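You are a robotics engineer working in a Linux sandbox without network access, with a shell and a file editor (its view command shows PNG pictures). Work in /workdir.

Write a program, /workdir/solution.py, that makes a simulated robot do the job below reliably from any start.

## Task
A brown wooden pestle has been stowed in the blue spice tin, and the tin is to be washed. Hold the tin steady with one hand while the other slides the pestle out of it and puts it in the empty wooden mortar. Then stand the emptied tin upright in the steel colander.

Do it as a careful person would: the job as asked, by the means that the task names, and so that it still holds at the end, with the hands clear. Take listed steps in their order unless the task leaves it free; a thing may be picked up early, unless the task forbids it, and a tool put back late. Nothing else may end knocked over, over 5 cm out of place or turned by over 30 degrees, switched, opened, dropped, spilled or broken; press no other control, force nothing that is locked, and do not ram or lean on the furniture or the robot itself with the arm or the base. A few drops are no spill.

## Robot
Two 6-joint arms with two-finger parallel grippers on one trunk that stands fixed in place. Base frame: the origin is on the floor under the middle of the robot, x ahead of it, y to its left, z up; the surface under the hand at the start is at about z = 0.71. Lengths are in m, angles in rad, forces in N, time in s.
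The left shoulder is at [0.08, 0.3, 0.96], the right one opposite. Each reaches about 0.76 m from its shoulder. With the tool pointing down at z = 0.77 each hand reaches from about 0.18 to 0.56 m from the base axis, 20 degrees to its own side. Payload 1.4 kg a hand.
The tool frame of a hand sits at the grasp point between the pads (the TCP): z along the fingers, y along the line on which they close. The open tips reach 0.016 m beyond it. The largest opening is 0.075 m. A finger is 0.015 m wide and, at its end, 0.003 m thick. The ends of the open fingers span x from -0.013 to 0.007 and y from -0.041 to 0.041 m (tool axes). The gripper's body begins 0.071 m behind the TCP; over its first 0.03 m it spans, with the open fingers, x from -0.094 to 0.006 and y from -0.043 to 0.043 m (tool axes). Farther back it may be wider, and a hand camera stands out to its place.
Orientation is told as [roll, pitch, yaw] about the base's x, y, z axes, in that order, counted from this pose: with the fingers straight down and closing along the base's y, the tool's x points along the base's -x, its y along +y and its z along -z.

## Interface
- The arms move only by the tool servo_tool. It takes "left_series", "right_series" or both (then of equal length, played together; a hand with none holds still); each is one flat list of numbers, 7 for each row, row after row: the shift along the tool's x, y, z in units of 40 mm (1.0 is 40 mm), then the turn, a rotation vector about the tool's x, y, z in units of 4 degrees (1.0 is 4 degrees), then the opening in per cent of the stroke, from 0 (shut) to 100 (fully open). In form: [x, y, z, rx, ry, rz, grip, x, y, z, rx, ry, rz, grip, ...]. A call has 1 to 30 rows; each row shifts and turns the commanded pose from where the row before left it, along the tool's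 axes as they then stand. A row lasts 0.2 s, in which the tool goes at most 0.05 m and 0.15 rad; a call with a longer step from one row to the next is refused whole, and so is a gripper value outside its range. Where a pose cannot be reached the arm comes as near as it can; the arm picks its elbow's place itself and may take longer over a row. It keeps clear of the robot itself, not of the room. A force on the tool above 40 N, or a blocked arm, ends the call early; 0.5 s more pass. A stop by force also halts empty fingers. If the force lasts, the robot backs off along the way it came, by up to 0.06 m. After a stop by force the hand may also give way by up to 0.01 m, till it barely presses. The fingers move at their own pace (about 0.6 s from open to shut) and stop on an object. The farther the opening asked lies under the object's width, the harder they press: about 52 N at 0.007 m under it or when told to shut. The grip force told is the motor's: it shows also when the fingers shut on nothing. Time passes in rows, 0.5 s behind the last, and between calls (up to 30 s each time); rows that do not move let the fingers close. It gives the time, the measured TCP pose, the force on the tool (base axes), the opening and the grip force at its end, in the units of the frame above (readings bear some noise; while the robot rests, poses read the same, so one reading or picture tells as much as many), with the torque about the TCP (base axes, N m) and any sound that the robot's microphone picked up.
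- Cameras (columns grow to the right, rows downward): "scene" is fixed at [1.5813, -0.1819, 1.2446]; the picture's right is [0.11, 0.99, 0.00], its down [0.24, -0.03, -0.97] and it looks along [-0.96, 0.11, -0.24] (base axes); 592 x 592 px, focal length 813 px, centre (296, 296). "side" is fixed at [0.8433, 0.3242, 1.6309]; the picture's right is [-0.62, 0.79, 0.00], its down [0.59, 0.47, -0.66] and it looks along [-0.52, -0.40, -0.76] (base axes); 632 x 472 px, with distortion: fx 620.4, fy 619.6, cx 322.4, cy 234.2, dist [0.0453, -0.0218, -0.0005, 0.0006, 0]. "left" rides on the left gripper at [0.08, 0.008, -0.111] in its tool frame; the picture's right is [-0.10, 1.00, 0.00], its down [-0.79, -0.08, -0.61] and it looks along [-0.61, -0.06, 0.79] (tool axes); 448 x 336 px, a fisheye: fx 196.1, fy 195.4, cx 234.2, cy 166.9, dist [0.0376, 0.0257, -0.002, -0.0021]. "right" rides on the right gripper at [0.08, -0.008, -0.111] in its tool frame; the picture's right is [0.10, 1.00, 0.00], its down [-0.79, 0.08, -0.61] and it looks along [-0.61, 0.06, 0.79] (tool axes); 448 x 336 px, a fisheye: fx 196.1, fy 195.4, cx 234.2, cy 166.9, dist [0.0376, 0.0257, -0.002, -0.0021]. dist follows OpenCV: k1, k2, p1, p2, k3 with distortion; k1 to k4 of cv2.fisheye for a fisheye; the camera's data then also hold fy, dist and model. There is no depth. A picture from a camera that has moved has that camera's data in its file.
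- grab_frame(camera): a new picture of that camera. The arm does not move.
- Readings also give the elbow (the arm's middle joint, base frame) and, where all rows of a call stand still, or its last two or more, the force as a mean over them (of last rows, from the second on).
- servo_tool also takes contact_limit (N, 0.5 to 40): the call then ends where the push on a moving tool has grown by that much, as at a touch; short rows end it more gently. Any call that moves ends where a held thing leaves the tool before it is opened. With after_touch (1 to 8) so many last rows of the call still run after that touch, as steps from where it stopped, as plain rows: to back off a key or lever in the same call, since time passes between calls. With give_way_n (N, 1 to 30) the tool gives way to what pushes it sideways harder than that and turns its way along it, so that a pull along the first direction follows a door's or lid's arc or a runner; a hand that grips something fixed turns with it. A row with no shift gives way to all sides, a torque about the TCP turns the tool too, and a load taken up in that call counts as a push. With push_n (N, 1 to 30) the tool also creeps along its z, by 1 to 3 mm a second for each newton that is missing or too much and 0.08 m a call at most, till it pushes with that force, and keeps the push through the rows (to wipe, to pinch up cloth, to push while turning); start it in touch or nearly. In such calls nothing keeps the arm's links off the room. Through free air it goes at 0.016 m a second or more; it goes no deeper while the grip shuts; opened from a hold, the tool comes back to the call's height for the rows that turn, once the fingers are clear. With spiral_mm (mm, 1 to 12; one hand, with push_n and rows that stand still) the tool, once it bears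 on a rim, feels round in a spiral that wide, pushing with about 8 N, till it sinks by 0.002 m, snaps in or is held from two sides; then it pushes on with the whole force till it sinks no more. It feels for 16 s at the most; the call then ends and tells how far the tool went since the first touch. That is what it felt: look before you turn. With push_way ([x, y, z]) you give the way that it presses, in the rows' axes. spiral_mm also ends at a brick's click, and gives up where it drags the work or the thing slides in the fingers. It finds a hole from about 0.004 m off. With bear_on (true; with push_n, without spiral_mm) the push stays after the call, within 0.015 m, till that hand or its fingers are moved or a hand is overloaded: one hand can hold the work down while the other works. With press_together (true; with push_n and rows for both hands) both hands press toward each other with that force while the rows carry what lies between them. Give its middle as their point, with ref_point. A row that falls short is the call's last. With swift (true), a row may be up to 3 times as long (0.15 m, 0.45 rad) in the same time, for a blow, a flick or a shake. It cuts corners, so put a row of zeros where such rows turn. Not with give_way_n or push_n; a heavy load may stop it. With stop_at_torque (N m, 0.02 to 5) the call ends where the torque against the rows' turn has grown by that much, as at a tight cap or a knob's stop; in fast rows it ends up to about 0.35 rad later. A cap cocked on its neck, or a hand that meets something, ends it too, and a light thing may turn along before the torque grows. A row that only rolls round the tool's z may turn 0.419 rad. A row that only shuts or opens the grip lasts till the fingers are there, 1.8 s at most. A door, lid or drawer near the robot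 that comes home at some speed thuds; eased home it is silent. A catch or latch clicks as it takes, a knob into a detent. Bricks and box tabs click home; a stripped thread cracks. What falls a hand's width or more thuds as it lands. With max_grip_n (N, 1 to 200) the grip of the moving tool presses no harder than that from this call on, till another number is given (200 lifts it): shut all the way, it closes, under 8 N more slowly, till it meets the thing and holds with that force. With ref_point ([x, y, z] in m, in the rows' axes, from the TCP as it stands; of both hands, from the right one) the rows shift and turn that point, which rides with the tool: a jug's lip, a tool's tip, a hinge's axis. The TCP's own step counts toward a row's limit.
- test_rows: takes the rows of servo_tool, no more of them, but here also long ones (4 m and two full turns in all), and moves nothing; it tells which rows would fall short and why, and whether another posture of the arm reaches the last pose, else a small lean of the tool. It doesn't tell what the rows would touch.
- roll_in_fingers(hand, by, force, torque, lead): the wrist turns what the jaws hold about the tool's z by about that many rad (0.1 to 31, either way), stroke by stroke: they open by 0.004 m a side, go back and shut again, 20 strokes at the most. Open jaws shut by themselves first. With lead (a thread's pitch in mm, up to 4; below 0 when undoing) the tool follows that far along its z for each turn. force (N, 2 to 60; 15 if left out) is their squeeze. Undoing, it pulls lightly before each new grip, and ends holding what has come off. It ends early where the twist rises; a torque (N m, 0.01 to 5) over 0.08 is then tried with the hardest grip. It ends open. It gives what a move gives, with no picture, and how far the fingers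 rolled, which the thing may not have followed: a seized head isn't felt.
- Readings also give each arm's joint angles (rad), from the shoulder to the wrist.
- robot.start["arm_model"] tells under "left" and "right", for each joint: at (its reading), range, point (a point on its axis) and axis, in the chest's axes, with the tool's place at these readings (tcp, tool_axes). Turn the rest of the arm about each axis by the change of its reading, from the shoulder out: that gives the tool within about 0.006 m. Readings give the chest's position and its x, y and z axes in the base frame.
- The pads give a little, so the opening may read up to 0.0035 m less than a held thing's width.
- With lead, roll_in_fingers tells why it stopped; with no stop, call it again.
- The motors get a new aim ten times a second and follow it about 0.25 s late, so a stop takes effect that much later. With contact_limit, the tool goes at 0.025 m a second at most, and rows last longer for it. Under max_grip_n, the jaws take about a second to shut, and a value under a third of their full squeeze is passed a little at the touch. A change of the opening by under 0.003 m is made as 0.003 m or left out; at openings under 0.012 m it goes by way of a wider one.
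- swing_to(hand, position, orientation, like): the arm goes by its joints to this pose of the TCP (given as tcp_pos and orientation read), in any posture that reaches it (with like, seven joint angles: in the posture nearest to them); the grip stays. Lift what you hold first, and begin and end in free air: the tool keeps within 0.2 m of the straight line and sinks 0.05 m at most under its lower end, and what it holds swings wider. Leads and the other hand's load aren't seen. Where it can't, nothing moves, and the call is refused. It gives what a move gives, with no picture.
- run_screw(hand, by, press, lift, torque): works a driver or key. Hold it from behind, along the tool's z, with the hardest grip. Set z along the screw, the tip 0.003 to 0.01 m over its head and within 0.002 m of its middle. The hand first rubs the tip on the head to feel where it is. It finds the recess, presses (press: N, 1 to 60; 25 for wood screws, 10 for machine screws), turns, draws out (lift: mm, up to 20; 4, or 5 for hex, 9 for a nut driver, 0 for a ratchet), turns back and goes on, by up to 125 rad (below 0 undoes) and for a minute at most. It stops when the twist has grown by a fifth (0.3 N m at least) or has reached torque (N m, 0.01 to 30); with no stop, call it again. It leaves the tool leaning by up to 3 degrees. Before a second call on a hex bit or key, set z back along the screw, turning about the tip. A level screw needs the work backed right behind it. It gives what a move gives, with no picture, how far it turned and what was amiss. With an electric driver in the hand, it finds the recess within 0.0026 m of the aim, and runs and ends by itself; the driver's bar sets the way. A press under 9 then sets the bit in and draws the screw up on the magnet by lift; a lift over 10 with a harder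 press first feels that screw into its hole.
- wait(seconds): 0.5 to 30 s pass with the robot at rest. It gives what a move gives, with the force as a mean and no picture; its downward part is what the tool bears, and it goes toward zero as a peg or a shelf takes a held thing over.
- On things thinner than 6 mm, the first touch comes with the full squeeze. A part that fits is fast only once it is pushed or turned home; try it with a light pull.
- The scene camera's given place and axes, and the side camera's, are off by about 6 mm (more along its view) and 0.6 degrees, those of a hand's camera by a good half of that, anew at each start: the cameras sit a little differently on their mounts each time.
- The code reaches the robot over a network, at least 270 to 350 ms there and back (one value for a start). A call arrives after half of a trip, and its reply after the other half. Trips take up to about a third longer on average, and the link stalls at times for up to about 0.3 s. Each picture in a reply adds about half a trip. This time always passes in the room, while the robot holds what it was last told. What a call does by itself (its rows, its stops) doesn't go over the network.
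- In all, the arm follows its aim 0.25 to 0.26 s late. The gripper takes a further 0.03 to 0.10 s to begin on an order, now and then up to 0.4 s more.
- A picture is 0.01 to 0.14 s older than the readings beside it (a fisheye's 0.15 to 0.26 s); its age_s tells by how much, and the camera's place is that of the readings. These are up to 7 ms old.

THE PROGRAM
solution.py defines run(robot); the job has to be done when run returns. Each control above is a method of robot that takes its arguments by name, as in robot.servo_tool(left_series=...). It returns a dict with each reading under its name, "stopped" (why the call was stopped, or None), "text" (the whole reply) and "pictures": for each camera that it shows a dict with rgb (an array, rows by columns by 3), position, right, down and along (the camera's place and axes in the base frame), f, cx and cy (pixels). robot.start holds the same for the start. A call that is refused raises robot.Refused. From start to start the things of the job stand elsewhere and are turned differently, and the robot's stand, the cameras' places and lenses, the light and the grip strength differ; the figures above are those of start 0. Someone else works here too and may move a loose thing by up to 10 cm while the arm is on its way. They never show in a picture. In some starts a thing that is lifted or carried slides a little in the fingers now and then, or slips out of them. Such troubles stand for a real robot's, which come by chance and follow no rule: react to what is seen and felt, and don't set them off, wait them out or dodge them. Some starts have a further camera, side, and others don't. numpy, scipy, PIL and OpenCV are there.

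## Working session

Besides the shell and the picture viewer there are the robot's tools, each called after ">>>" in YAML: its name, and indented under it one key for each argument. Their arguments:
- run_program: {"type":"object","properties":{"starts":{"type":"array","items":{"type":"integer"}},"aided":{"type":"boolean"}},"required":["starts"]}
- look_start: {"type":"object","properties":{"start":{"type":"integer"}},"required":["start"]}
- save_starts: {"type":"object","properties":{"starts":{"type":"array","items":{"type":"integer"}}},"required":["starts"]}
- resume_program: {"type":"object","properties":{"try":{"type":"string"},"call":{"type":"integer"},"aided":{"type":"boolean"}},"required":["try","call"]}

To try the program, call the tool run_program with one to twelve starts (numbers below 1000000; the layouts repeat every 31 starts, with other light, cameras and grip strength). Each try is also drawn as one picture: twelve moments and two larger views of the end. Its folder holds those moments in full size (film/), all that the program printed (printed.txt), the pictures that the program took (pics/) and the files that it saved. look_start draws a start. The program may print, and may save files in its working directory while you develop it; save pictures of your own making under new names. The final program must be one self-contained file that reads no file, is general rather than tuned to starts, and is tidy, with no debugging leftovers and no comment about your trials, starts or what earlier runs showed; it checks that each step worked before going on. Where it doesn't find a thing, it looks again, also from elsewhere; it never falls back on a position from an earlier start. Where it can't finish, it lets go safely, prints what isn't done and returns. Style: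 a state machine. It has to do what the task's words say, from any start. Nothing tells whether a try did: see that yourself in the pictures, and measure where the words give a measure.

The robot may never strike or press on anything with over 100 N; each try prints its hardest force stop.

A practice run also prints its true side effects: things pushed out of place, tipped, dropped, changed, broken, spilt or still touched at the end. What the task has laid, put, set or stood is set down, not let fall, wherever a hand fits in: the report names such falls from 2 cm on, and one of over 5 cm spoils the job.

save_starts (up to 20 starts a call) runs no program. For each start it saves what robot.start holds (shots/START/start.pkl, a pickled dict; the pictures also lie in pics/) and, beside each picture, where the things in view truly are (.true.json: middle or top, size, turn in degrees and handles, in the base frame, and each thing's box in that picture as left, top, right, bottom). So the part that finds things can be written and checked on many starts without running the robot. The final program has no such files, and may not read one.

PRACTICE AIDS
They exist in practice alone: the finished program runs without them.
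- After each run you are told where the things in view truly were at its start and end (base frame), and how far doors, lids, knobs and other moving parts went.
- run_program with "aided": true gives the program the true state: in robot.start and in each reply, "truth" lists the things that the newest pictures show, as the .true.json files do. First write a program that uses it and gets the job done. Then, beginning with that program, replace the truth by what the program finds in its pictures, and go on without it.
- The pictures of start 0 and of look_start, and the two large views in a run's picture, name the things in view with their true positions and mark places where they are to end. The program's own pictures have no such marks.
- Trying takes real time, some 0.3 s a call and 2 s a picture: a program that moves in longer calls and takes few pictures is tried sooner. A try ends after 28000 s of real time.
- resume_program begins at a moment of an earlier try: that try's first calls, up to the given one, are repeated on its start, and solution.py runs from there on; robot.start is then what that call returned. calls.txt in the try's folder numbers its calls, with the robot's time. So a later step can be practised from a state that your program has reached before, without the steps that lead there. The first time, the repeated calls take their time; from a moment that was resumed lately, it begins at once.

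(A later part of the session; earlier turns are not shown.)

```bash
cd /workdir && ls src dev && md5sum solution.py dev/final_candidate_2.py && wc -l src/*.py && cat src/f_plan.py
```

```text
dev:
at.py
b.sh
base.py
build.sh
c1.txt
c2.txt
cal.pkl
cam.py
carries.py
cast.py
cast2.py
cls.py
cmp.py
cover.py
cover2.py
e1.py
e2.py
e3.py
e4.py
far.py
feas.py
feas2.py
final_017.py
final_candidate_1.py
final_candidate_2.py
fing.py
fing2.py
hook.py
inj1.py
inj2.py
inj3.py
inj4.py
inject.py
jo.py
jumps.py
label.py
label2.py
lag.py
lag2.py
lag3.py
lay.pkl
layouts.txt
lib.py
m1.png
m2.png
m440.png
mont.py
mounts.py
mounts2.py
mounts3.py
p1a.txt
p1b.txt
plan0.py
plan1.py
plan2.py
plan_after.txt
plan_before.txt
q1.py
q2.py
q3.py
qa.py
r1.pkl
r2.pkl
re440.py
refit.py
refit2.py
replay.py
resid.py
rp.py
rp2.py
rp3.py
rp4.py
s1.txt
s2.txt
s3.txt
same.py
seen.py
sim.py
simsum.py
slides.py
spy.py
sub.py
surv0.py
t1.py
tr.py
v1.py
var1.py
x1.py
x2.py
x3.py
x4.py
x5.py
x6.py
x7.py
x8.py
x9.py
y1.py
y1_0.pkl
y1_1.pkl
y2.py
y3.py
y4.py
y5.py
y6.py
y7.py
y8.py

src:
a_geom.py
b_see.py
c_arm.py
d_hand.py
e_world.py
f_plan.py
g_job.py
z_run.py
ce79ad29c80551c42e8d8e2207726dee  solution.py
ce79ad29c80551c42e8d8e2207726dee  dev/final_candidate_2.py
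  112 src/a_geom.py
  473 src/b_see.py
   81 src/c_arm.py
  121 src/d_hand.py
  181 src/e_world.py
  336 src/f_plan.py
  317 src/g_job.py
    4 src/z_run.py
 1625 total


# ---------------------------------------------------------------- planning

LIFT = 0.035  # how far a thing is lifted before its seat in the fingers is checked
TOPS = (210, 180, 240, 150, 270, 120, 300)  # headings of a lying thing's top, from the handiest to stand it up


def risk(*rooms):
    """Grows quickly as any of these clearances (m) shrinks."""
    return np.exp(-np.array(rooms) / 0.012).sum()


def crowding(these, those):
    """The risk that one hand meets the fingers or the wrist of the other."""
    wrist = these[:, 3] > 0.03
    return risk(apart(these[wrist], those)) + 2 * risk(2 * apart(these[~wrist], those))


def reaches(hand, poses, angles=None, margin=1.0):
    """Whether the hand reaches the poses one after the other, starting near these joint angles."""
    for pose in poses:
        angles = hand.solve(pose, angles, margin)
        if angles is None:
            return False
    return True


def cheapest(choices):
    return min(choices, key=lambda choice: choice.cost, default=None)


class Grip:
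    """A way to take a thing: at a height along it, the fingers heading, pitched and rolled round it so (degrees).
    The hand comes down by `perch` a little way off, then goes in along its fingers."""
    STANDOFF = 0.05

    def __init__(self, hand, thing, height, azimuth, pitch, perch, cost=0.0, roll=0):
        self.hand, self.thing, self.height, self.azimuth, self.pitch = hand, thing, height, azimuth, pitch
        self.perch, self.cost, self.roll = perch, cost, roll
        self.angles = self.balls = None

    def pose(self, back=0.0, rise=0.0):
        R = turn(np.radians(self.roll) * self.thing.pose.axis) @ pointing(self.azimuth, self.pitch)
        return Pose(self.thing.pose.out([0, 0, self.height]) + (self.thing.bite - back) * R[:, 2] + rise * UP, R)

    @property
    def tool(self):
        """The hand's pose in the thing's axes."""
        return self.thing.pose.inverse().then(self.pose())

    def check(self, scene):
        """Whether the hand reaches it and has room on its way in."""
        hand, thing = self.hand, self.thing
        self.angles = hand.solve(self.pose())
        way_in = (self.pose(self.STANDOFF, rise) for rise in (0.0, self.perch))
        if self.angles is None or not reaches(hand, way_in, self.angles):
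            return False
        shape = hand_balls(thing.opening)
        beside = [placed(shape, self.pose(back)) for back in (0.0, self.STANDOFF)]
        above = [placed(shape, self.pose(self.STANDOFF, rise))
                 for rise in np.arange(0.02, max(0.06, self.perch) + 0.01, 0.02)] + [placed(shape, self.pose(0, LIFT))]
        self.balls = np.vstack([hand.chain.balls(self.angles), *beside])
        nested = [each for each in (scene.tin, scene.pestle) if each is thing or scene.pestle.base is scene.tin]
        room = scene.room(np.vstack([self.balls, *above]), ignoring=nested)
        if thing.gap(placed(shape[shape[:, 2] < -0.07], self.pose())) < -0.003:
            return False
        self.cost += risk(room) + hand.chain.cramp(self.angles) + 0.5 * sum(self.like(other) for other in hand.failed)
        return room > 0.002

    def like(self, other):
        same_way = abs(self.azimuth - other.azimuth) < 12 and abs(self.pitch - other.pitch) < 8
        return self.thing is other.thing and same_way

    def lifts(self):
        """Whether the hand can go straight up from it."""
        return reaches(self.hand, [self.pose(0.0, LIFT)], self.angles)


class Place:
    """A way to set a thing down from `rise` above: its foot at a spot of a vessel (or of the table),
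    its axes as R and the hand heading along an azimuth."""

    def __init__(self, thing, vessel, foot, R, azimuth, rise, cost=0.0):
        self.thing, self.vessel, self.foot, self.R = thing, vessel, foot, R
        self.azimuth, self.rise, self.cost = azimuth, rise, cost

    def pose(self, rise=0.0, tool=None):
        """The pose of the hand that carries the thing, or of one that would sit at `tool` on it."""
        tool = tool or self.thing.local.inverse()
        foot = self.foot + (self.vessel.pose.p if self.vessel else 0.0)
        spin = turn(UP * np.radians(self.azimuth + 90 - heading(tool.R[:, 1])))
        return Pose(foot + rise * UP, self.R @ spin).then(tool)

    def check(self, scene, hand, tool=None):
        """Whether the hand can come down to it, press a little farther and back off again."""
        pose = self.pose(0.0, tool)
        angles = hand.solve(pose)
        around = [pose.shifted(shift) for shift in (self.rise * UP, -0.015 * UP, 0.03 * (UP - pose.axis))]
        if angles is None or not reaches(hand, around, angles):
            return False
        balls = hand.balls(angles)
        if self.vessel is None:
            ways = [placed(hand.shape, pose.shifted(rise * UP - back * pose.axis))
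                    for back, rise in ((0.0, self.rise), (0.055, 0.0), (0.055, 0.04), (0.055, 0.08))]
            balls = np.vstack([balls, *ways, placed(self.thing.balls(), Pose(self.foot + 0.03 * UP, self.R))])
        rooms = scene.room(balls, ignoring=[self.thing]), apart(balls, scene.other(hand).balls()) - 0.02
        self.cost += risk(*rooms) + hand.chain.cramp(angles)
        return min(rooms) > 0.003


def draw_way(pestle, tin, tool, lean, swing):
    """The poses of a hand, sitting at `tool` on the pestle, that slide it out of the tin. As less and less of it
    is inside, its top may lean toward the hand and the hand swing round it, by so many degrees in the end."""
    start, poses = pestle.pose, []
    back = np.cross(UP, start.R @ tool.R[:, 1])
    upright = turn(np.cross(start.axis, UP)) @ start.R
    for part in np.linspace(0.2, 1, 9):
        foot = tin.pose.out([0, 0, part * (tin.height + 0.035)])
        inside = max(1e-3, tin.height - (foot[2] - tin.pose.p[2]))
        tilt = min(np.radians(lean) * part, np.arctan(0.009 / inside))
        leant = Pose(foot - back * inside * np.tan(tilt) / 2, turn(tilt * np.cross(UP, back)) @ upright)
        poses.append(leant.then(Pose(np.zeros(3), turn(np.radians(swing) * part ** 2 * UP))).then(tool))
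    return poses


def raised(hand, pose, rise):
    """Joint angles that far over the pose; where that is out of reach, with the hand more in line with the arm."""
    above, outward = pose.shifted(rise * UP), hand.outward(pose.p)
    in_line = Pose(above.p - 0.08 * level(outward), pointing(outward, 15))
    for ease in (0.0, 0.25, 0.5, 0.75, 1.0):
        angles = hand.solve(above.toward(in_line, ease), margin=0.5)
        if angles is not None:
            return angles
    return None


class Planner:
    """Chooses grips, places and ways that are in reach and keep clear of everything."""

    def __init__(self, scene):
        self.scene = scene
        self.left, self.right = scene.hands
        self.mortar, self.colander, self.tin, self.pestle = scene.things

    # ---- grips

    def holds(self, hand):
        """Ways to hold the standing tin from the side, low enough to leave the pestle free."""
        grips = [Grip(hand, self.tin, height, hand.side * azimuth, 14, 0.13)
                 for azimuth in range(-70, 41, 5) for height in (0.09, 0.1, 0.115, 0.13)]
        return [grip for grip in grips if grip.check(self.scene)]

    def draw(self, tool, angles, margin=1.0, swings=(0,)):
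        """The straightest way out of the tin that the right hand, sitting at `tool` on the pestle, can reach."""
        ways = (draw_way(self.pestle, self.tin, tool, lean, swing) for swing in swings for lean in (0, 10, 20, 30))
        return next((way for way in ways if reaches(self.right, way[::-4], angles, margin)), None)

    def pulls(self):
        """Ways to take the pestle's top from which it can be drawn out."""
        grips = [Grip(self.right, self.pestle, self.pestle.height - below, azimuth, pitch, 0.04, 20 * (0.032 - below))
                 for azimuth in range(0, 101, 10) for pitch in (25, 30, 35, 40, 45) for below in (0.032, 0.026, 0.02)]
        return [grip for grip in grips if grip.check(self.scene) and self.draw(grip.tool, grip.angles)]

    def hold(self):
        """The left hand's hold on the tin that leaves the most room to both hands, or None."""
        pulls, holds = self.pulls(), self.holds(self.left)
        for hold in holds:
            near = hold.balls[np.linalg.norm(hold.balls[:, :3] - hold.pose().p, axis=1) < 0.3]
            hold.cost += min((pull.cost + crowding(near, pull.balls) for pull in pulls), default=np.inf)
        return cheapest(holds)

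    def pull(self):
        """The best grip on the pestle beside the hand that holds the tin, or None."""
        holder, pulls = self.left.balls(), self.pulls()
        for pull in pulls:
            pull.cost += crowding(holder, pull.balls)
        return cheapest(pull for pull in pulls if pull.cost < 3.0)

    def carry(self):
        """The best grip on the tin with which the hand clears the colander's rim, or None.
        The steeper the fingers, the lower they can grip, and the more room the tin has to slide in them."""
        hand, outward, found = self.left, self.left.outward(self.tin.pose.p), []
        if self.tin.pose.tilt > 20:
            return self.pick(self.tin, [hand], (0.11, 0.12, 0.135), lambda grip: self.in_colander(grip.tool))
        for pitch, height in ((55, 0.108), (50, 0.112), (45, 0.12), (40, 0.128), (35, 0.133), (30, 0.14)):
            cost = 20 * (height - 0.105)
            grips = [Grip(hand, self.tin, height, azimuth, pitch, 0.035, cost + 0.001 * abs(azimuth - outward))
                     for azimuth in range(-70, 41, 10)]
            grip = cheapest(grip for grip in grips if grip.check(self.scene) and grip.lifts())
            place = grip and self.in_colander(grip.tool)
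            if place:
                grip.cost += place.cost
                found.append(grip)
        return cheapest(found)

    def pick(self, thing, hands, heights, *uses):
        """The best grip from above on a thing that lies or leans, or None. It has to serve one of the uses, which
        give the place for a grip. What has rolled out among the other things on the table is left alone."""
        (x, y, _), azimuth = thing.middle, heading(thing.pose.axis)
        if thing.lying and not (0.33 < x < 0.75 and self.mortar.pose.p[1] - 0.1 < y < self.colander.pose.p[1] + 0.2):
            return None
        grips = [Grip(hand, thing, height, azimuth + turned, pitch, 0.04, 0.05 * rank + 0.005 * abs(roll), roll)
                 for hand in hands for rank, height in enumerate(heights) for turned in (0, 180)
                 for pitch in range(30, 136, 15) for roll in (0, -15, 15, -30, 30)]
        grips = [grip for grip in grips if grip.check(self.scene) and grip.lifts()]
        for use in uses:
            for grip in sorted(grips, key=lambda grip: grip.cost)[:40]:
                place = use(grip)
                if place and place.cost < 1.5:
                    return grip
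        return None

    def pick_pestle(self):
        return self.pick(self.pestle, [self.right], (0.185, 0.16, 0.135), lambda grip: self.in_mortar(grip.tool))

    def pick_tin(self):
        """A grip with which the tin can be stood elsewhere or, failing that, laid in a handier way."""
        if self.tin.standing:
            return cheapest(self.holds(self.left) + self.holds(self.right))
        return self.pick(self.tin, self.scene.hands, (0.1, 0.12, 0.08, 0.135, 0.05),
                         lambda grip: grip.tool.axis[2] < 0 and self.stood(self.spots(), grip.hand, grip.tool),
                         *(lambda grip, top=top: self.laid(self.tin, grip.hand, grip.tool, [top]) for top in TOPS))

    # ---- places

    def in_mortar(self, tool=None):
        """The best way to lean the pestle in the mortar, its top not toward the things beyond, or None."""
        floor = (self.mortar.floor + 0.004) * UP
        places = [Place(self.pestle, self.mortar, floor - 0.023 * level(azimuth + side), leaning(azimuth + side, 38),
                        azimuth, 0.115, 0.001 * abs(side - 180))
                  for azimuth in range(-40, 91, 10) for side in range(90, 271, 30) if level(azimuth + side)[0] < 0.1]
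        return cheapest(place for place in places if place.check(self.scene, self.right, tool))

    def in_colander(self, tool=None):
        """The best way to stand the tin in the colander, or None."""
        outward, floor = self.left.outward(self.colander.pose.p), self.colander.floor * UP
        places = [Place(self.tin, self.colander, floor, np.eye(3), azimuth, 0.125, 0.001 * abs(azimuth - outward))
                  for azimuth in range(-60, 61, 10)]
        return cheapest(place for place in places if place.check(self.scene, self.left, tool))

    def spots(self, rows=3):
        """Spots on the table between the mortar and the colander, in rows from the front."""
        mortar, colander = self.mortar.pose.p, self.colander.pose.p
        front = max(0.46, min(mortar[0], colander[0]) - 0.04)
        return [np.array([front + 0.05 * i, colander[1] - aside, TABLE])
                for i in range(rows) for aside in (0.21, 0.25, 0.29) if colander[1] - aside > mortar[1]]

    def stood(self, spots, hand, tool=None):
        """The best way to stand the tin on one of the spots, or None."""
        places = [Place(self.tin, None, spot, np.eye(3), azimuth, 0.04)
                  for spot in spots for azimuth in range(-135, 136, 15)]
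        return cheapest(place for place in places if place.check(self.scene, hand, tool))

    def laid(self, thing, hand, tool=None, tops=TOPS):
        """The best way to lay a thing on the table with the hand over it, at the first heading that works, or None."""
        axes = (tool or thing.local.inverse()).R
        over = heading(axes[:, 1]) - heading(axes[:, 2]) - 90
        for top in tops:
            places = [Place(thing, None, spot + thing.radius * UP - 0.07 * level(top), leaning(top, 87),
                            top + over + roll, 0.04) for spot in self.spots() for roll in (0, -30, 30)]
            place = cheapest(place for place in places if place.check(self.scene, hand, tool))
            if place and place.cost < 1.5:
                return place
        return None

    def handy_place(self):
        """The place on the table for the carried tin from which the rest of the job goes most easily, or None."""
        tin, now, places = self.tin, (self.tin.pose, self.tin.base), []
        for spot in self.spots(2):
            place = self.stood([spot], tin.holder)
            if place:
                tin.put(Pose(spot))
                grips = [self.carry()] + ([self.hold()] if self.pestle.base is tin else [])
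                tin.put(*now)
                place.cost += sum(grip.cost if grip else np.inf for grip in grips)
                places.append(place)
        return cheapest(place for place in places if place.cost < np.inf)

    # ---- ways

    def leg(self, hand, first, last):
        """Joint angles that turn evenly from one posture to another, in smaller steps where there is less room.
        Also gives the cost of that way and its least room."""
        other = self.scene.other(hand).balls()
        load = hand.holds if hand.holds and hand.holds.carried else None
        coarse = [hand.chain.forward(angles)[0] for angles in np.linspace(first, last, 5)]
        length = 4 * max(span(a, b) for a, b in zip(coarse, coarse[1:])) + 1e-4
        path, cost, least, done = [], 0.0, 1.0, 0.0
        while done < length:
            angles = first + (last - first) * done / length
            balls = hand.balls(angles)
            if load:
                tool = hand.true(hand.chain.forward(angles)[0])
                balls = np.vstack([balls, placed(load.balls(), tool.then(load.local))])
            room = min(self.scene.room(balls), apart(balls, other))
            step = min(np.clip(0.5 * room, 0.01, 0.02 if load else 0.03), length - done + 1e-6)
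            path.append(angles)
            cost, least, done = cost + step * (1 + 40 * risk(0.8 * room)), min(least, room), done + step
        return [*path, last], cost, least

    def way_back(self, hand):
        """The way of an open hand off the thing between its fingers: along them, unless that is tighter than upward."""
        ways = []
        for rank, shift in enumerate((-0.055 * hand.pose.axis, 0.04 * (UP - hand.pose.axis), 0.06 * UP)):
            angles = hand.solve(hand.pose.shifted(shift), hand.angles, 0.2)
            if angles is not None:
                path, cost, _ = self.leg(hand, hand.angles, angles)
                ways.append((cost * 2 ** rank, path[1:]))
        if not ways:
            raise Trouble(f"the {hand.name} hand cannot back off")
        return min(ways, key=lambda way: way[0])[1]

    def route(self, hand, goal):
        """Joint angles on the way to the goal that keeps best clear of everything."""
        stops = [hand.angles, hand.solve(goal, margin=0.3), hand.solve(hand.park), hand.looks[-1][0]]
        if stops[1] is None:
            raise Trouble(f"the {hand.name} hand cannot reach {np.round(goal.p, 2)}")
        for pose in (hand.pose, goal):
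            shifts = ([0, 0.08 * hand.side, 0], -0.05 * pose.axis, 0.06 * UP - 0.05 * level(hand.outward(pose.p)))
            stops += [raised(hand, pose, rise) for rise in (0.04, 0.13)]
            stops += [hand.solve(pose.shifted(shift), margin=0.3) for shift in shifts]
        stops = [angles for angles in stops if angles is not None]
        legs, costs = {}, np.zeros((len(stops), len(stops)))
        for i, j in combinations(range(len(stops)), 2):
            path, costs[i, j], least = self.leg(hand, stops[i], stops[j])
            legs[i, j], legs[j, i] = (path, least), (path[::-1], least)
        onward = dijkstra(costs, directed=False, indices=1, return_predecessors=True)[1]
        allowed = min(0.008, *(self.leg(hand, end, end)[2] for end in stops[:2])) - 0.006
        way, at = [], 0
        while at != 1:
            path, least = legs[at, onward[at]]
            if least < allowed:
                raise Trouble(f"the {hand.name} hand has no free way to {np.round(goal.p, 2)}")
            way, at = way + path[1:], onward[at]
        return way
```

```bash
cd /workdir && cat src/g_job.py src/z_run.py
```

```text
# ---------------------------------------------------------------- the job

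def need(choice, otherwise):
    """The choice, if there is one."""
    if choice is None:
        raise Trouble(otherwise)
    return choice


class Job:
    """The state machine: each state does one step, checks it and returns the next state."""
    SETBACKS = 14  # how many fresh starts and detours it makes before it gives up

    def __init__(self, robot):
        self.robot = robot
        self.left, self.right = self.hands = [Hand(robot, name) for name in HANDS]
        self.scene = Scene(robot, self.hands)
        self.plan = Planner(self.scene)
        self.mortar, self.colander, self.tin, self.pestle = self.scene.things
        self.lookouts = [((0.06, 0.0, 0.02), 0, 60), ((0.02, 0.1, 0.0), -35, 50), ((0.05, -0.12, 0.0), 0, 50)]

    def work(self):
        state, setbacks = self.survey, 0
        while state:
            setbacks += state in (self.recover, self.straighten_pestle, self.bring_tin)
            if setbacks > self.SETBACKS:
                state = self.give_up
            try:
                state = state()
            except (Trouble, self.robot.Refused) as trouble:
                print(f"{state.__name__}: {trouble}")
                state = self.recover

    @property
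    def pestle_done(self):
        pestle, mortar = self.pestle, self.mortar
        inside = mortar.contains(pestle) and mortar.off_axis(pestle.middle) < mortar.radius
        return inside and not pestle.holder and pestle.seen > Scene.FOUND

    @property
    def tin_done(self):
        tin = self.tin
        return self.colander.contains(tin) and tin.pose.tilt < 8 and not tin.holder and tin.seen > Scene.FOUND

    # ---- moves that the states share

    def run_along(self, hand, path):
        stopped = hand.follow(path)
        if hand.holds and not hand.grips(hand.holds):
            raise Trouble(f"the {hand.holds.name} slipped out of the {hand.name} hand")
        if stopped:
            raise Trouble(f"the {hand.name} hand was stopped: {stopped}")

    def travel(self, hand, goal):
        self.run_along(hand, self.plan.route(hand, goal))

    def move(self, hand, *goals, pace=0.01):
        self.run_along(hand, hand.line(goals, pace))

    def take(self, grip):
        """Closes in on a thing by sight and grips it."""
        hand, thing = grip.hand, grip.thing
        planned = grip.pose().p
        hand.failed.append(grip)
        hand.grip(thing.opening)
        self.travel(hand, grip.pose(grip.STANDOFF, grip.perch))
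        steps = [(grip.STANDOFF, rise) for rise in (0.06, 0.0) if rise < grip.perch] + [(0.026, 0.0), (0.0, 0.0)]
        for back, rise in steps:
            self.scene.look(hand)
            if np.linalg.norm(grip.pose().p - planned) > 0.02 or thing.seen < Scene.FOUND:
                raise Trouble(f"the {thing.name} is not where it was")
            self.move(hand, grip.pose(back, rise))
        for _ in range(3):
            self.scene.look(hand)
            if (abs(hand.pose.into(grip.pose().p)) < [0.005, 0.003, 0.004]).all():
                break
            self.move(hand, grip.pose())
        hand.grip(0.0)
        self.scene.stir(thing)
        if not hand.grips(thing):
            raise Trouble(f"the {hand.name} hand missed the {thing.name}")
        hand.last_grip, hand.holds, thing.holder = hand.failed.pop(), thing, hand
        self.scene.look(hand)

    def lift(self, thing):
        """Lifts a thing a little. If it slides in the fingers meanwhile, it is put back."""
        hand = thing.holder
        if thing.carried:
            return
        before, gripped_at = thing.pose, thing.pose.into(hand.pose.p)
        thing.put(before, hand)
        self.move(hand, hand.pose.shifted(LIFT * UP))
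        self.scene.look(hand)
        if np.linalg.norm(thing.pose.into(hand.pose.p) - gripped_at) > 0.015 and before.tilt < 10:
            self.touch_down(hand, hand.pose.shifted((before.p[2] - thing.pose.p[2]) * UP))
            thing.put(before, thing.base)
            raise Trouble(f"the {thing.name} slid in the fingers")

    def touch_down(self, hand, pose):
        """Lowers what a hand carries until it touches, with the hand at about this pose, and lets go."""
        for _ in range(4):
            hand.follow(hand.line([pose.shifted(-0.012 * UP)], 0.004), contact_limit=5)
            if hand.pose.p[2] < pose.p[2] + 0.008:
                break
        self.let_go(hand)

    def set_down(self, place):
        """Carries a thing over its place, lowers it by sight until it touches, and lets go."""
        thing, hand = place.thing, place.thing.holder
        self.travel(hand, place.pose(place.rise))
        for rise in [place.rise] + [rise for rise in (0.06, 0.018) if rise < place.rise]:
            self.scene.look(hand)
            off = place.pose().p - hand.pose.p
            if np.hypot(off[0], off[1]) > 0.035 or (place.vessel and place.vessel.seen < Scene.FOUND):
                raise Trouble(f"the place for the {thing.name} is not where it was")
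            self.move(hand, place.pose(rise))
        self.scene.look(hand)
        self.touch_down(hand, place.pose())
        if place.vessel is None:
            thing.put(Pose([*thing.pose.p[:2], place.foot[2]], place.R))

    def put_aside(self, hand):
        """Sets down what a hand carries at a free place or, failing that, right under it."""
        thing = hand.holds
        try:
            place = self.plan.stood(self.plan.spots(), hand) if thing is self.tin else None
            self.set_down(need(place or self.plan.laid(thing, hand), "there is no free place"))
        except Trouble:
            lowest = placed(thing.balls(), thing.pose)[:, 2].min()
            self.touch_down(hand, hand.pose.shifted((TABLE - lowest) * UP))

    def let_go(self, hand):
        """Opens a hand, and notes that what it held is on its own again."""
        if hand.opening < OPEN:
            hand.grip(OPEN)
        if hand.holds:
            hand.holds.release()
            hand.holds = None

    def back_off(self, hand):
        """Opens a hand and takes it back from whatever is between its fingers."""
        self.let_go(hand)
        if min(thing.off_axis(hand.pose.p) for thing in (self.tin, self.pestle)) < 0.035:
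            self.run_along(hand, self.plan.way_back(hand))

    def withdraw(self, hand):
        """Opens a hand and takes it to its place high over the table's edge."""
        if span(hand.pose, hand.park) > 0.04:
            self.back_off(hand)
            self.travel(hand, hand.park)

    # ---- states

    def survey(self):
        """Finds everything and picks the step that is due."""
        missing = self.scene.survey()
        tin, pestle = self.tin, self.pestle
        if missing:
            print("not found:", ", ".join(missing))
            return self.look_elsewhere if self.lookouts else self.give_up
        if pestle.holder:
            return self.draw_pestle if tin.contains(pestle) else self.place_pestle
        if pestle.base is tin:
            return self.bring_tin if tin.carried else self.grip_pestle if tin.holder is self.left else self.hold_tin
        if not self.pestle_done:
            return self.fetch_pestle
        if not self.tin_done:
            return self.place_tin if tin.carried else self.take_tin
        return self.finish

    def look_elsewhere(self):
        """Takes the free hands, and so their cameras, to other places high over the table."""
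        shift, azimuth, pitch = self.lookouts.pop(0)
        for hand in self.hands:
            if not hand.holds:
                self.move(hand, hand.pose.shifted(max(0.0, 1.0 - hand.pose.p[2]) * UP), pace=0.025)
                lookout = hand.park.p + np.multiply(shift, (1, hand.side, 1))
                self.travel(hand, Pose(lookout, pointing(hand.side * azimuth, pitch)))
        return self.survey

    def hold_tin(self):
        """Grips the tin with the left hand, where that leaves the pestle free for the right."""
        self.withdraw(self.right)
        hold = self.plan.hold()
        if hold is None or hold.cost > 2.0:
            return self.make_room
        self.take(hold)
        return self.grip_pestle

    def grip_pestle(self):
        """Grips the pestle's top with the right hand."""
        pull = self.plan.pull()
        if pull is None:
            return self.make_room
        self.take(pull)
        return self.draw_pestle

    def make_room(self):
        """The two hands do not fit side by side: either the pestle leans the wrong way or the tin stands awkwardly."""
        self.withdraw(self.left)
        top = self.tin.pose.into(self.pestle.pose.out(self.pestle.height * UP))
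        return self.straighten_pestle if np.hypot(top[0], top[1]) > 0.012 else self.bring_tin

    def straighten_pestle(self):
        """Stands the pestle upright in the middle of the tin."""
        hand, pestle = self.right, self.pestle
        self.take(need(cheapest(self.plan.pulls()), "the right hand cannot get at the pestle"))
        upright = Pose(self.tin.pose.out(self.tin.floor * UP), turn(np.cross(pestle.pose.axis, UP)) @ pestle.pose.R)
        self.move(hand, upright.then(pestle.pose.inverse().then(hand.pose)), pace=0.004)
        pestle.put(upright, self.tin)
        self.withdraw(hand)
        return self.survey

    def draw_pestle(self):
        """Slides the pestle up and out while the left hand holds the tin."""
        pestle, tin, hand = self.pestle, self.tin, self.right
        pestle.put(pestle.pose, hand)
        for _ in range(3):
            way = self.plan.draw(pestle.local.inverse(), hand.angles, 0.3, swings=(0, -20, 20, -40))
            if way is None:
                break
            self.move(hand, *[pose for pose in way[:-1] if pose.p[2] > hand.pose.p[2]], way[-1], pace=0.012)
            self.scene.look(hand)
            if tin.pose.into(pestle.pose.p)[2] > tin.height + 0.022:
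                return self.place_pestle
        if not tin.contains(pestle):
            return self.place_pestle
        hand.failed.append(hand.last_grip)
        self.touch_down(hand, hand.pose.shifted((tin.floor - tin.pose.into(pestle.pose.p)[2]) * UP))
        raise Trouble("the pestle does not come clear of the tin with this grip")

    def fetch_pestle(self):
        """Picks the pestle up from where it has fallen."""
        pestle = self.pestle
        self.withdraw(self.left)
        pick = self.plan.pick_pestle()
        if pick is None and pestle.pose.tilt > 70:
            pestle.pose = pestle.pose.then(Pose(pestle.height * UP, leaning(0, 180)))
            pick = self.plan.pick_pestle()
        self.take(need(pick, "the right hand cannot get at the pestle"))
        self.lift(pestle)
        return self.place_pestle

    def place_pestle(self):
        """Leans the pestle in the mortar."""
        self.set_down(need(self.plan.in_mortar(), "the right hand cannot reach into the mortar"))
        hand = self.right
        self.move(hand, hand.pose.shifted(0.03 * (UP - hand.pose.axis)))
        self.withdraw(hand)
        self.pestle.put(self.mortar.seat(heading(self.pestle.pose.axis)), self.mortar)
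        return self.survey

    def take_tin(self):
        """Grips the tin anew, from above, so that the hand will fit into the colander with it."""
        carry = self.plan.carry()
        if carry is None:
            return self.bring_tin
        self.back_off(self.left)
        self.take(carry)
        self.lift(self.tin)
        return self.place_tin

    def place_tin(self):
        """Stands the tin in the middle of the colander."""
        place = self.plan.in_colander() if self.tin.holder is self.left else None
        if place is None:
            return self.bring_tin
        self.set_down(place)
        self.withdraw(self.left)
        return self.survey

    def bring_tin(self):
        """Stands the tin where the hands can get at it better."""
        if not self.tin.holder:
            for hand in self.hands:
                self.withdraw(hand)
            self.take(need(self.plan.pick_tin(), "no hand can get at the tin"))
        hand = self.tin.holder
        self.lift(self.tin)
        place = self.plan.handy_place()
        if place is None and self.tin.pose.tilt > 20:
            place = self.plan.stood(self.plan.spots(), hand) or self.plan.laid(self.tin, hand)
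        self.set_down(need(place, "there is no better place for the tin"))
        self.withdraw(hand)
        return self.survey

    def recover(self):
        """Takes back the hands that hold nothing, so as to look afresh."""
        for hand in self.hands:
            if not (hand.holds and hand.grips(hand.holds)):
                self.let_go(hand)
                self.withdraw(hand)
        return self.survey

    def give_up(self):
        """Sets down what is carried, lets go and tells what is not done."""
        for hand in self.hands[::-1]:
            try:
                if hand.holds and hand.holds.carried and hand.grips(hand.holds):
                    self.put_aside(hand)
                self.withdraw(hand)
            except (Trouble, self.robot.Refused) as trouble:
                print(f"the {hand.name} hand stays where it is: {trouble}")
        if not self.pestle_done:
            print("Not done: the pestle is not in the mortar.")
        if not self.tin_done:
            print("Not done: the tin does not stand in the colander.")
        return None

    def finish(self):
        """Takes the hands clear."""
        for hand in self.hands:
            self.withdraw(hand)
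        print("Done: the pestle is in the mortar and the tin stands in the colander.")
        return None


def run(robot):
    Job(robot).work()
```

```bash
cd /workdir && cat dev/far.py && cat dev/sim.py && cat dev/inj1.py dev/inject.py
```

```text
from sim import *
import sim
pr=builtins.print
def case(seed):
    rng,d,T=layout(seed,False); J=Job(Fake(d)); m,c,t,p=J.scene.things
    for u in(m,c): u.put(Pose(T[u.name]))
    p.put(m.seat(250),m)
    for h in J.hands: h.angles=h.solve(h.park); h.reading=h.park
    while 1:
        a=rng.uniform(-80,60); top=a+rng.normal(0,15); mid=T['tin']+rng.uniform(0.09,0.14)*level(a)+0.036*UP
        t.put(Pose(mid-0.08*level(top),leaning(top,90)))
        if min(v.gap(placed(t.balls(),t.pose)) for v in (m,c))>0: return J,mid,top
if __name__=='__main__':
  cnt=np.zeros(4)
  for seed in range(62):
    J,mid,top=case(seed); t=J.tin; out=[]
    for heights,pitches,rolls in(((0.1,0.12,0.08,0.135,0.05),(30,45,60,75),(0,-15,15,-30,30)),((0.05,0.03,0.015),(30,45,60,75),(0,-15,15,-30,30)),((0.05,0.03,0.015),(30,37,45,52,60),(0,-15,15,-30,30,-45,45))):
        G=[Grip(h,t,hh,top,pi,0.04,0,r) for h in J.hands for hh in heights for pi in pitches for r in rolls]
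        out.append(sum(g.check(J.scene) and g.lifts() for g in G))
    G=[Grip(h,t,0.015,top,pi,0.04,0,r) for h in J.hands for pi in (30,37,45) for r in (0,-15,15,-30,30,-45,45)]
    out.append(sum(g.hand.solve(g.pose(),None,0.3) is not None for g in G))
    cnt+=np.array(out)>0; pr(seed,np.round(mid[:2],2),round(top),out)
  pr(cnt)
"""Offline kinematic run of the state machine with made-up errors. usage: sim.py first last [move]"""
import os
os.environ['OMP_NUM_THREADS']=os.environ['OPENBLAS_NUM_THREADS']='1'
from lib import *
import builtins,traceback
class Fake:
    class Refused(Exception): pass
    def __init__(s,d): s.start=d
W={}; OUT=[]
def print(*a,**k): OUT.append(' '.join(map(str,a)))
import lib; lib.print=print
def tp(h,a=None): return h.chain.forward((h.angles if a is None else a)+W['dq'][h.name])[0]
def noisy(P,s,a): return Pose(P.p+W['rng'].normal(0,s,3),turn(np.radians(W['rng'].normal(0,a,3)))@P.R)
Scene.learn_camera=staticmethod(lambda h,p:None)
def views(self,hands):
    for h in hands: h.body()
    W['looks']+=1
    return {h.name:h for h in hands}
Scene.views=views
def refine(self,views):
    for h in views.values(): h.pose=noisy(tp(h),0.0012,0.3)
    for t,u in zip(self.things,W['things']):
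        P=u.pose
        t.pose=Pose(P.p+W['rng'].normal(0,0.001,3)*(1,1,0),P.R) if t.standing and not u.base else noisy(P,0.001,W['tiltnoise'] if t is self.pestle else 0.5)
        if t is self.pestle:
            top=0.19*UP; Q=t.pose
            if u.base is W['things'][2] or (u.base and u.base.name=='right' and support(u) is W['things'][2]): Q=Pose(Q.p,W['bias']@Q.R)
            t.pose=Q.shifted(P.out(top)-Q.out(top)+W['rng'].normal(0,0.001,3))
        t.seen,t.witnesses,t.stirred=0.6,2,False
Scene.refine=Scene.update=refine
Scene.settle=lambda *a:None
def survey(self):
    for t,u in zip(self.things,W['things']):
        if not t.holder: t.put(u.pose,u.base and getattr(self,u.base.name))
    self.refine(self.views(self.hands)); return []
Scene.survey=survey
class TH:
    def __init__(s,h): s.h=h; s.name=h.name; s.carried=False
    @property
    def pose(s): return tp(s.h)
def support(u):
    m,c,t,p=W['things']; foot=u.pose.p
    for v in ((t,m,c) if u is p else (m,c)):
        if np.hypot(*(foot-v.pose.p)[:2])<v.radius and foot[2]<v.pose.p[2]+v.height: return v
def lowest(u): return placed(u.balls(),u.pose)[:,2].min() if u.pose.tilt>60 else u.pose.p[2]
def follow(self,path,**o):
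    m,c,t,p=W['things']; u=W['held'].get(self.name); st=None
    for a in path:
        self.angles=a+W['rng'].normal(0,0.002,6); self.reading=self.chain.forward(self.angles)[0]
        B=np.vstack([self.chain.balls(self.angles),placed(self.shape,tp(self))])
        for v in W['things']:
            near=v in(t,p) and min(x.off_axis(tp(self).p) for x in (t,p))<0.04
            if v is not u and not near:
                g=v.gap(B)
                if u is not None and v is not support(u) and v.base is not u: g=min(g,v.gap(placed(u.balls(),u.pose))+0.003)
                if g<W['room'][0]:
                    k=int(np.argmin([v.gap(b[None]) for b in B])) if g<0 else 0
                    W['room']=(g,W['state'],self.name,v.name,'/'.join(f.name for f in traceback.extract_stack()[-5:-1] if f.name not in('g','run_along')),*([np.round(tp(self).into(B[k,:3]),3),B[k,3],'tcp',np.round(tp(self).p,3),round(heading(tp(self).axis))] if g<0 else []))
        oh=W['job'].scene.other(self); g=apart(B,np.vstack([oh.chain.balls(oh.angles),placed(oh.shape,tp(oh))]))
        if g<W['apart'][0]: W['apart']=(g,W['state'])
        if o and u is not None:
            v=support(u)
            if lowest(u)<=(v.pose.p[2]+v.floor if v else TABLE): return 'touch'
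    if os.environ.get('V'): builtins.print(W['state'],self.name,len(path),np.round(tp(self).p,3),'az %.0f pitch %.0f'%(heading(tp(self).axis),np.degrees(np.arcsin(-tp(self).axis[2]))),np.round(self.angles,2),'room %.0f'%(1000*W['job'].scene.room(self.balls())))
    return st
Hand.follow=follow
def grip(self,opening):
    m,c,t,p=W['things']; self.opening=opening; u=W['held'].pop(self.name,None)
    if opening==0:
        u=min((t,p),key=lambda x:x.off_axis(tp(self).p)+(0.02 if x is p and self.holds is None and W['want']=='tin' else 0)+(0.02 if x is t and W['want']=='pestle' else 0))
        if u.off_axis(tp(self).p)<0.02: self.width=2*u.radius-0.002; W['held'][self.name]=u; u.put(u.pose,TH(self))
        else: self.width=0.0
    else:
        self.width=opening
        if u is not None: drop(u)
    self.shape=hand_balls(round(self.width,4))
def drop(u):
    m,c,t,p=W['things']; v=support(u); P=u.pose
    W['fall']=max(W['fall'],lowest(u)-(v.pose.p[2]+v.floor if v else TABLE))
    if u is p and v is m: u.put(m.seat(heading(P.axis)),m)
    elif P.tilt<20: u.put(Pose([*P.p[:2],v.pose.p[2]+v.floor if v else TABLE]),v)
    else: u.put(Pose([*P.p[:2],TABLE+u.radius],leaning(heading(P.axis),90)),None)
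Hand.grip=grip
_take=Job.take
def take(self,g):
    W['want']=g.thing.name; OUT.append('<%s%d/%d %.1f>'%(g.hand.name[0],g.azimuth,g.pitch,g.cost)); _take(self,g)
Job.take=take
_sd=Job.set_down
def sd(self,p):
    if p.vessel is None: OUT.append('[%s]'%('lay %.0f'%(heading(p.R[:,2])%360) if p.R[2,2]<0.5 else 'stand'))
    _sd(self,p)
Job.set_down=sd
for _n,_f in list(vars(Job).items()):
    if callable(_f) and _f.__code__.co_argcount==1 and _n not in('work',):
        def _w(n,f):
            def g(self):
                W['state']=n
                if n!='survey': OUT.append(n)
                return f(self)
            g.__name__=n; setattr(Job,n,g)
        _w(_n,_f)
def layout(seed,move):
    rng=np.random.default_rng(seed); d,th=start(seed%31)
    T={n:np.array([*LAY[seed%31][n][:2],TABLE]) for n in('mortar','colander','tin')}
    if move:
        n=rng.choice(['mortar','colander','tin','tin'])
        for _ in range(99):
            U=dict(T); U[n]=T[n]+rng.uniform(0.04,0.1)*level(rng.uniform(0,360))
            D=lambda a,b:np.linalg.norm(U[a]-U[b])
            if D('mortar','tin')>0.135 and D('tin','colander')>0.18 and D('mortar','colander')>0.23 and 0.42<U[n][0]<0.74: T=U; break
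    return rng,d,T
def one(seed,mode):
    rng,d,T=layout(seed,mode=='move'); OUT.clear()
    m,c=Mortar(),Colander(); t=Tin(m,c); p=Pestle(t,m,c)
    for u in(m,c,t): u.put(Pose(T[u.name]))
    p.put(t.pose.shifted(t.floor*UP),t)
    if mode=='lie':
        p.put(m.seat(250),m); Job.SETBACKS=6
        while 1:
            top=rng.uniform(0,360); mid=T['tin']+[rng.uniform(-0.13,0.08),rng.uniform(-0.08,0.08),0.036]
            t.put(Pose(mid-0.08*level(top),leaning(top,90)))
            if min(v.gap(placed(t.balls(),t.pose)) for v in (m,c))>0.0 and mid[0]>0.42: break
        T['tin']=mid; OUT.append('top %.0f'%top)
    W.update(rng=rng,things=(m,c,t,p),held={},room=(1,),apart=(1,),fall=0,looks=0,tiltnoise=0.5,bias=leaning(rng.uniform(0,360),rng.choice([0,0,1,2,4,7])),state='',
        dq={h:np.radians(rng.normal(0,[0.8,0.8,1.0,2.2,2.2,2.2]))*(1) for h in HANDS})
    for h in HANDS:
        Hd=Hand(Fake(d),h); a=Hd.solve(Hd.park); e=Hd.chain.forward(a+W['dq'][h])[0].p-Hd.park.p
        for _ in range(200):
            if np.linalg.norm(e)<0.015: break
            W['dq'][h]=np.radians(rng.normal(0,[0.8,0.8,1.0,2.2,2.2,2.2])); e=Hd.chain.forward(a+W['dq'][h])[0].p-Hd.park.p
    t0=time.process_time(); W['job']=J=Job(Fake(d))
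    try: J.work()
    except Exception: OUT.append(traceback.format_exc()[-400:])
    ok=p.base is m and t.base is c and OUT[-1].startswith('Done')
    s=' '.join(OUT).replace('Done: the pestle is in the mortar and the tin stands in the colander.','')
    builtins.print('OK ' if ok else 'BAD',seed,{k[0]:np.round(v[:2],2).tolist() for k,v in T.items()},'cpu %.0f'%(time.process_time()-t0),'room %.0f'%(1000*W['room'][0]),*W['room'][1:],'apart %.0f'%(1000*W['apart'][0]),W['apart'][1],'fall %.0f'%(1000*W['fall']),'|',s[:900],flush=True)
LAY=pickle.load(open('/workdir/dev/lay.pkl','rb')) if os.path.exists('/workdir/dev/lay.pkl') else None
if __name__=='__main__':
    for a in sys.argv[2:]:
        r=[int(x) for x in a.split(':')]
        for seed in (range(*r) if len(r)>1 else r): one(seed,sys.argv[1])
INJECT={4:('place_tin',0.25),10:('place_tin',0.35),28:('place_pestle',0.7),5:('place_tin',0.2),14:('place_tin',0.9),29:('place_tin',0.3)}

# development only: let the thing fall at a chosen moment
STATE=['']
for _n in ('draw_pestle','place_pestle','place_tin','take_tin','bring_tin','fetch_pestle','recover','survey'):
    def _w(n,f):
        def g(self):
            STATE[0]=n; return f(self)
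        g.__name__=n; setattr(Job,n,g)
    _w(_n,getattr(Job,_n))
def layout():
    c=[x for x in LOG[0][2]['truth'] if x['name']=='wooden mortar'][0]['centre']
    return min(LAYOUTS,key=lambda k:np.hypot(LAYOUTS[k][0]-c[0],LAYOUTS[k][1]-c[1]))
_follow2=Hand.follow
def follow2(self,path,**o):
    inj=INJECT.get(layout())
    if inj and inj[0]==STATE[0] and self.holds and self.holds.carried and len(path)>8:
        INJECT.pop(layout()); n=max(1,int(len(path)*inj[1]))
        st=_follow2(self,path[:n],**o)
        if st: return st
        self.send([row(Pose(np.zeros(3)),min(OPEN,self.width+0.012))]*2); self.send([row(Pose(np.zeros(3)),0.0)]*3)
        print('injected',inj,np.round(self.holds.pose.p,3),self.width); return 'the held thing left the tool'
    return _follow2(self,path,**o)
Hand.follow=follow2
```

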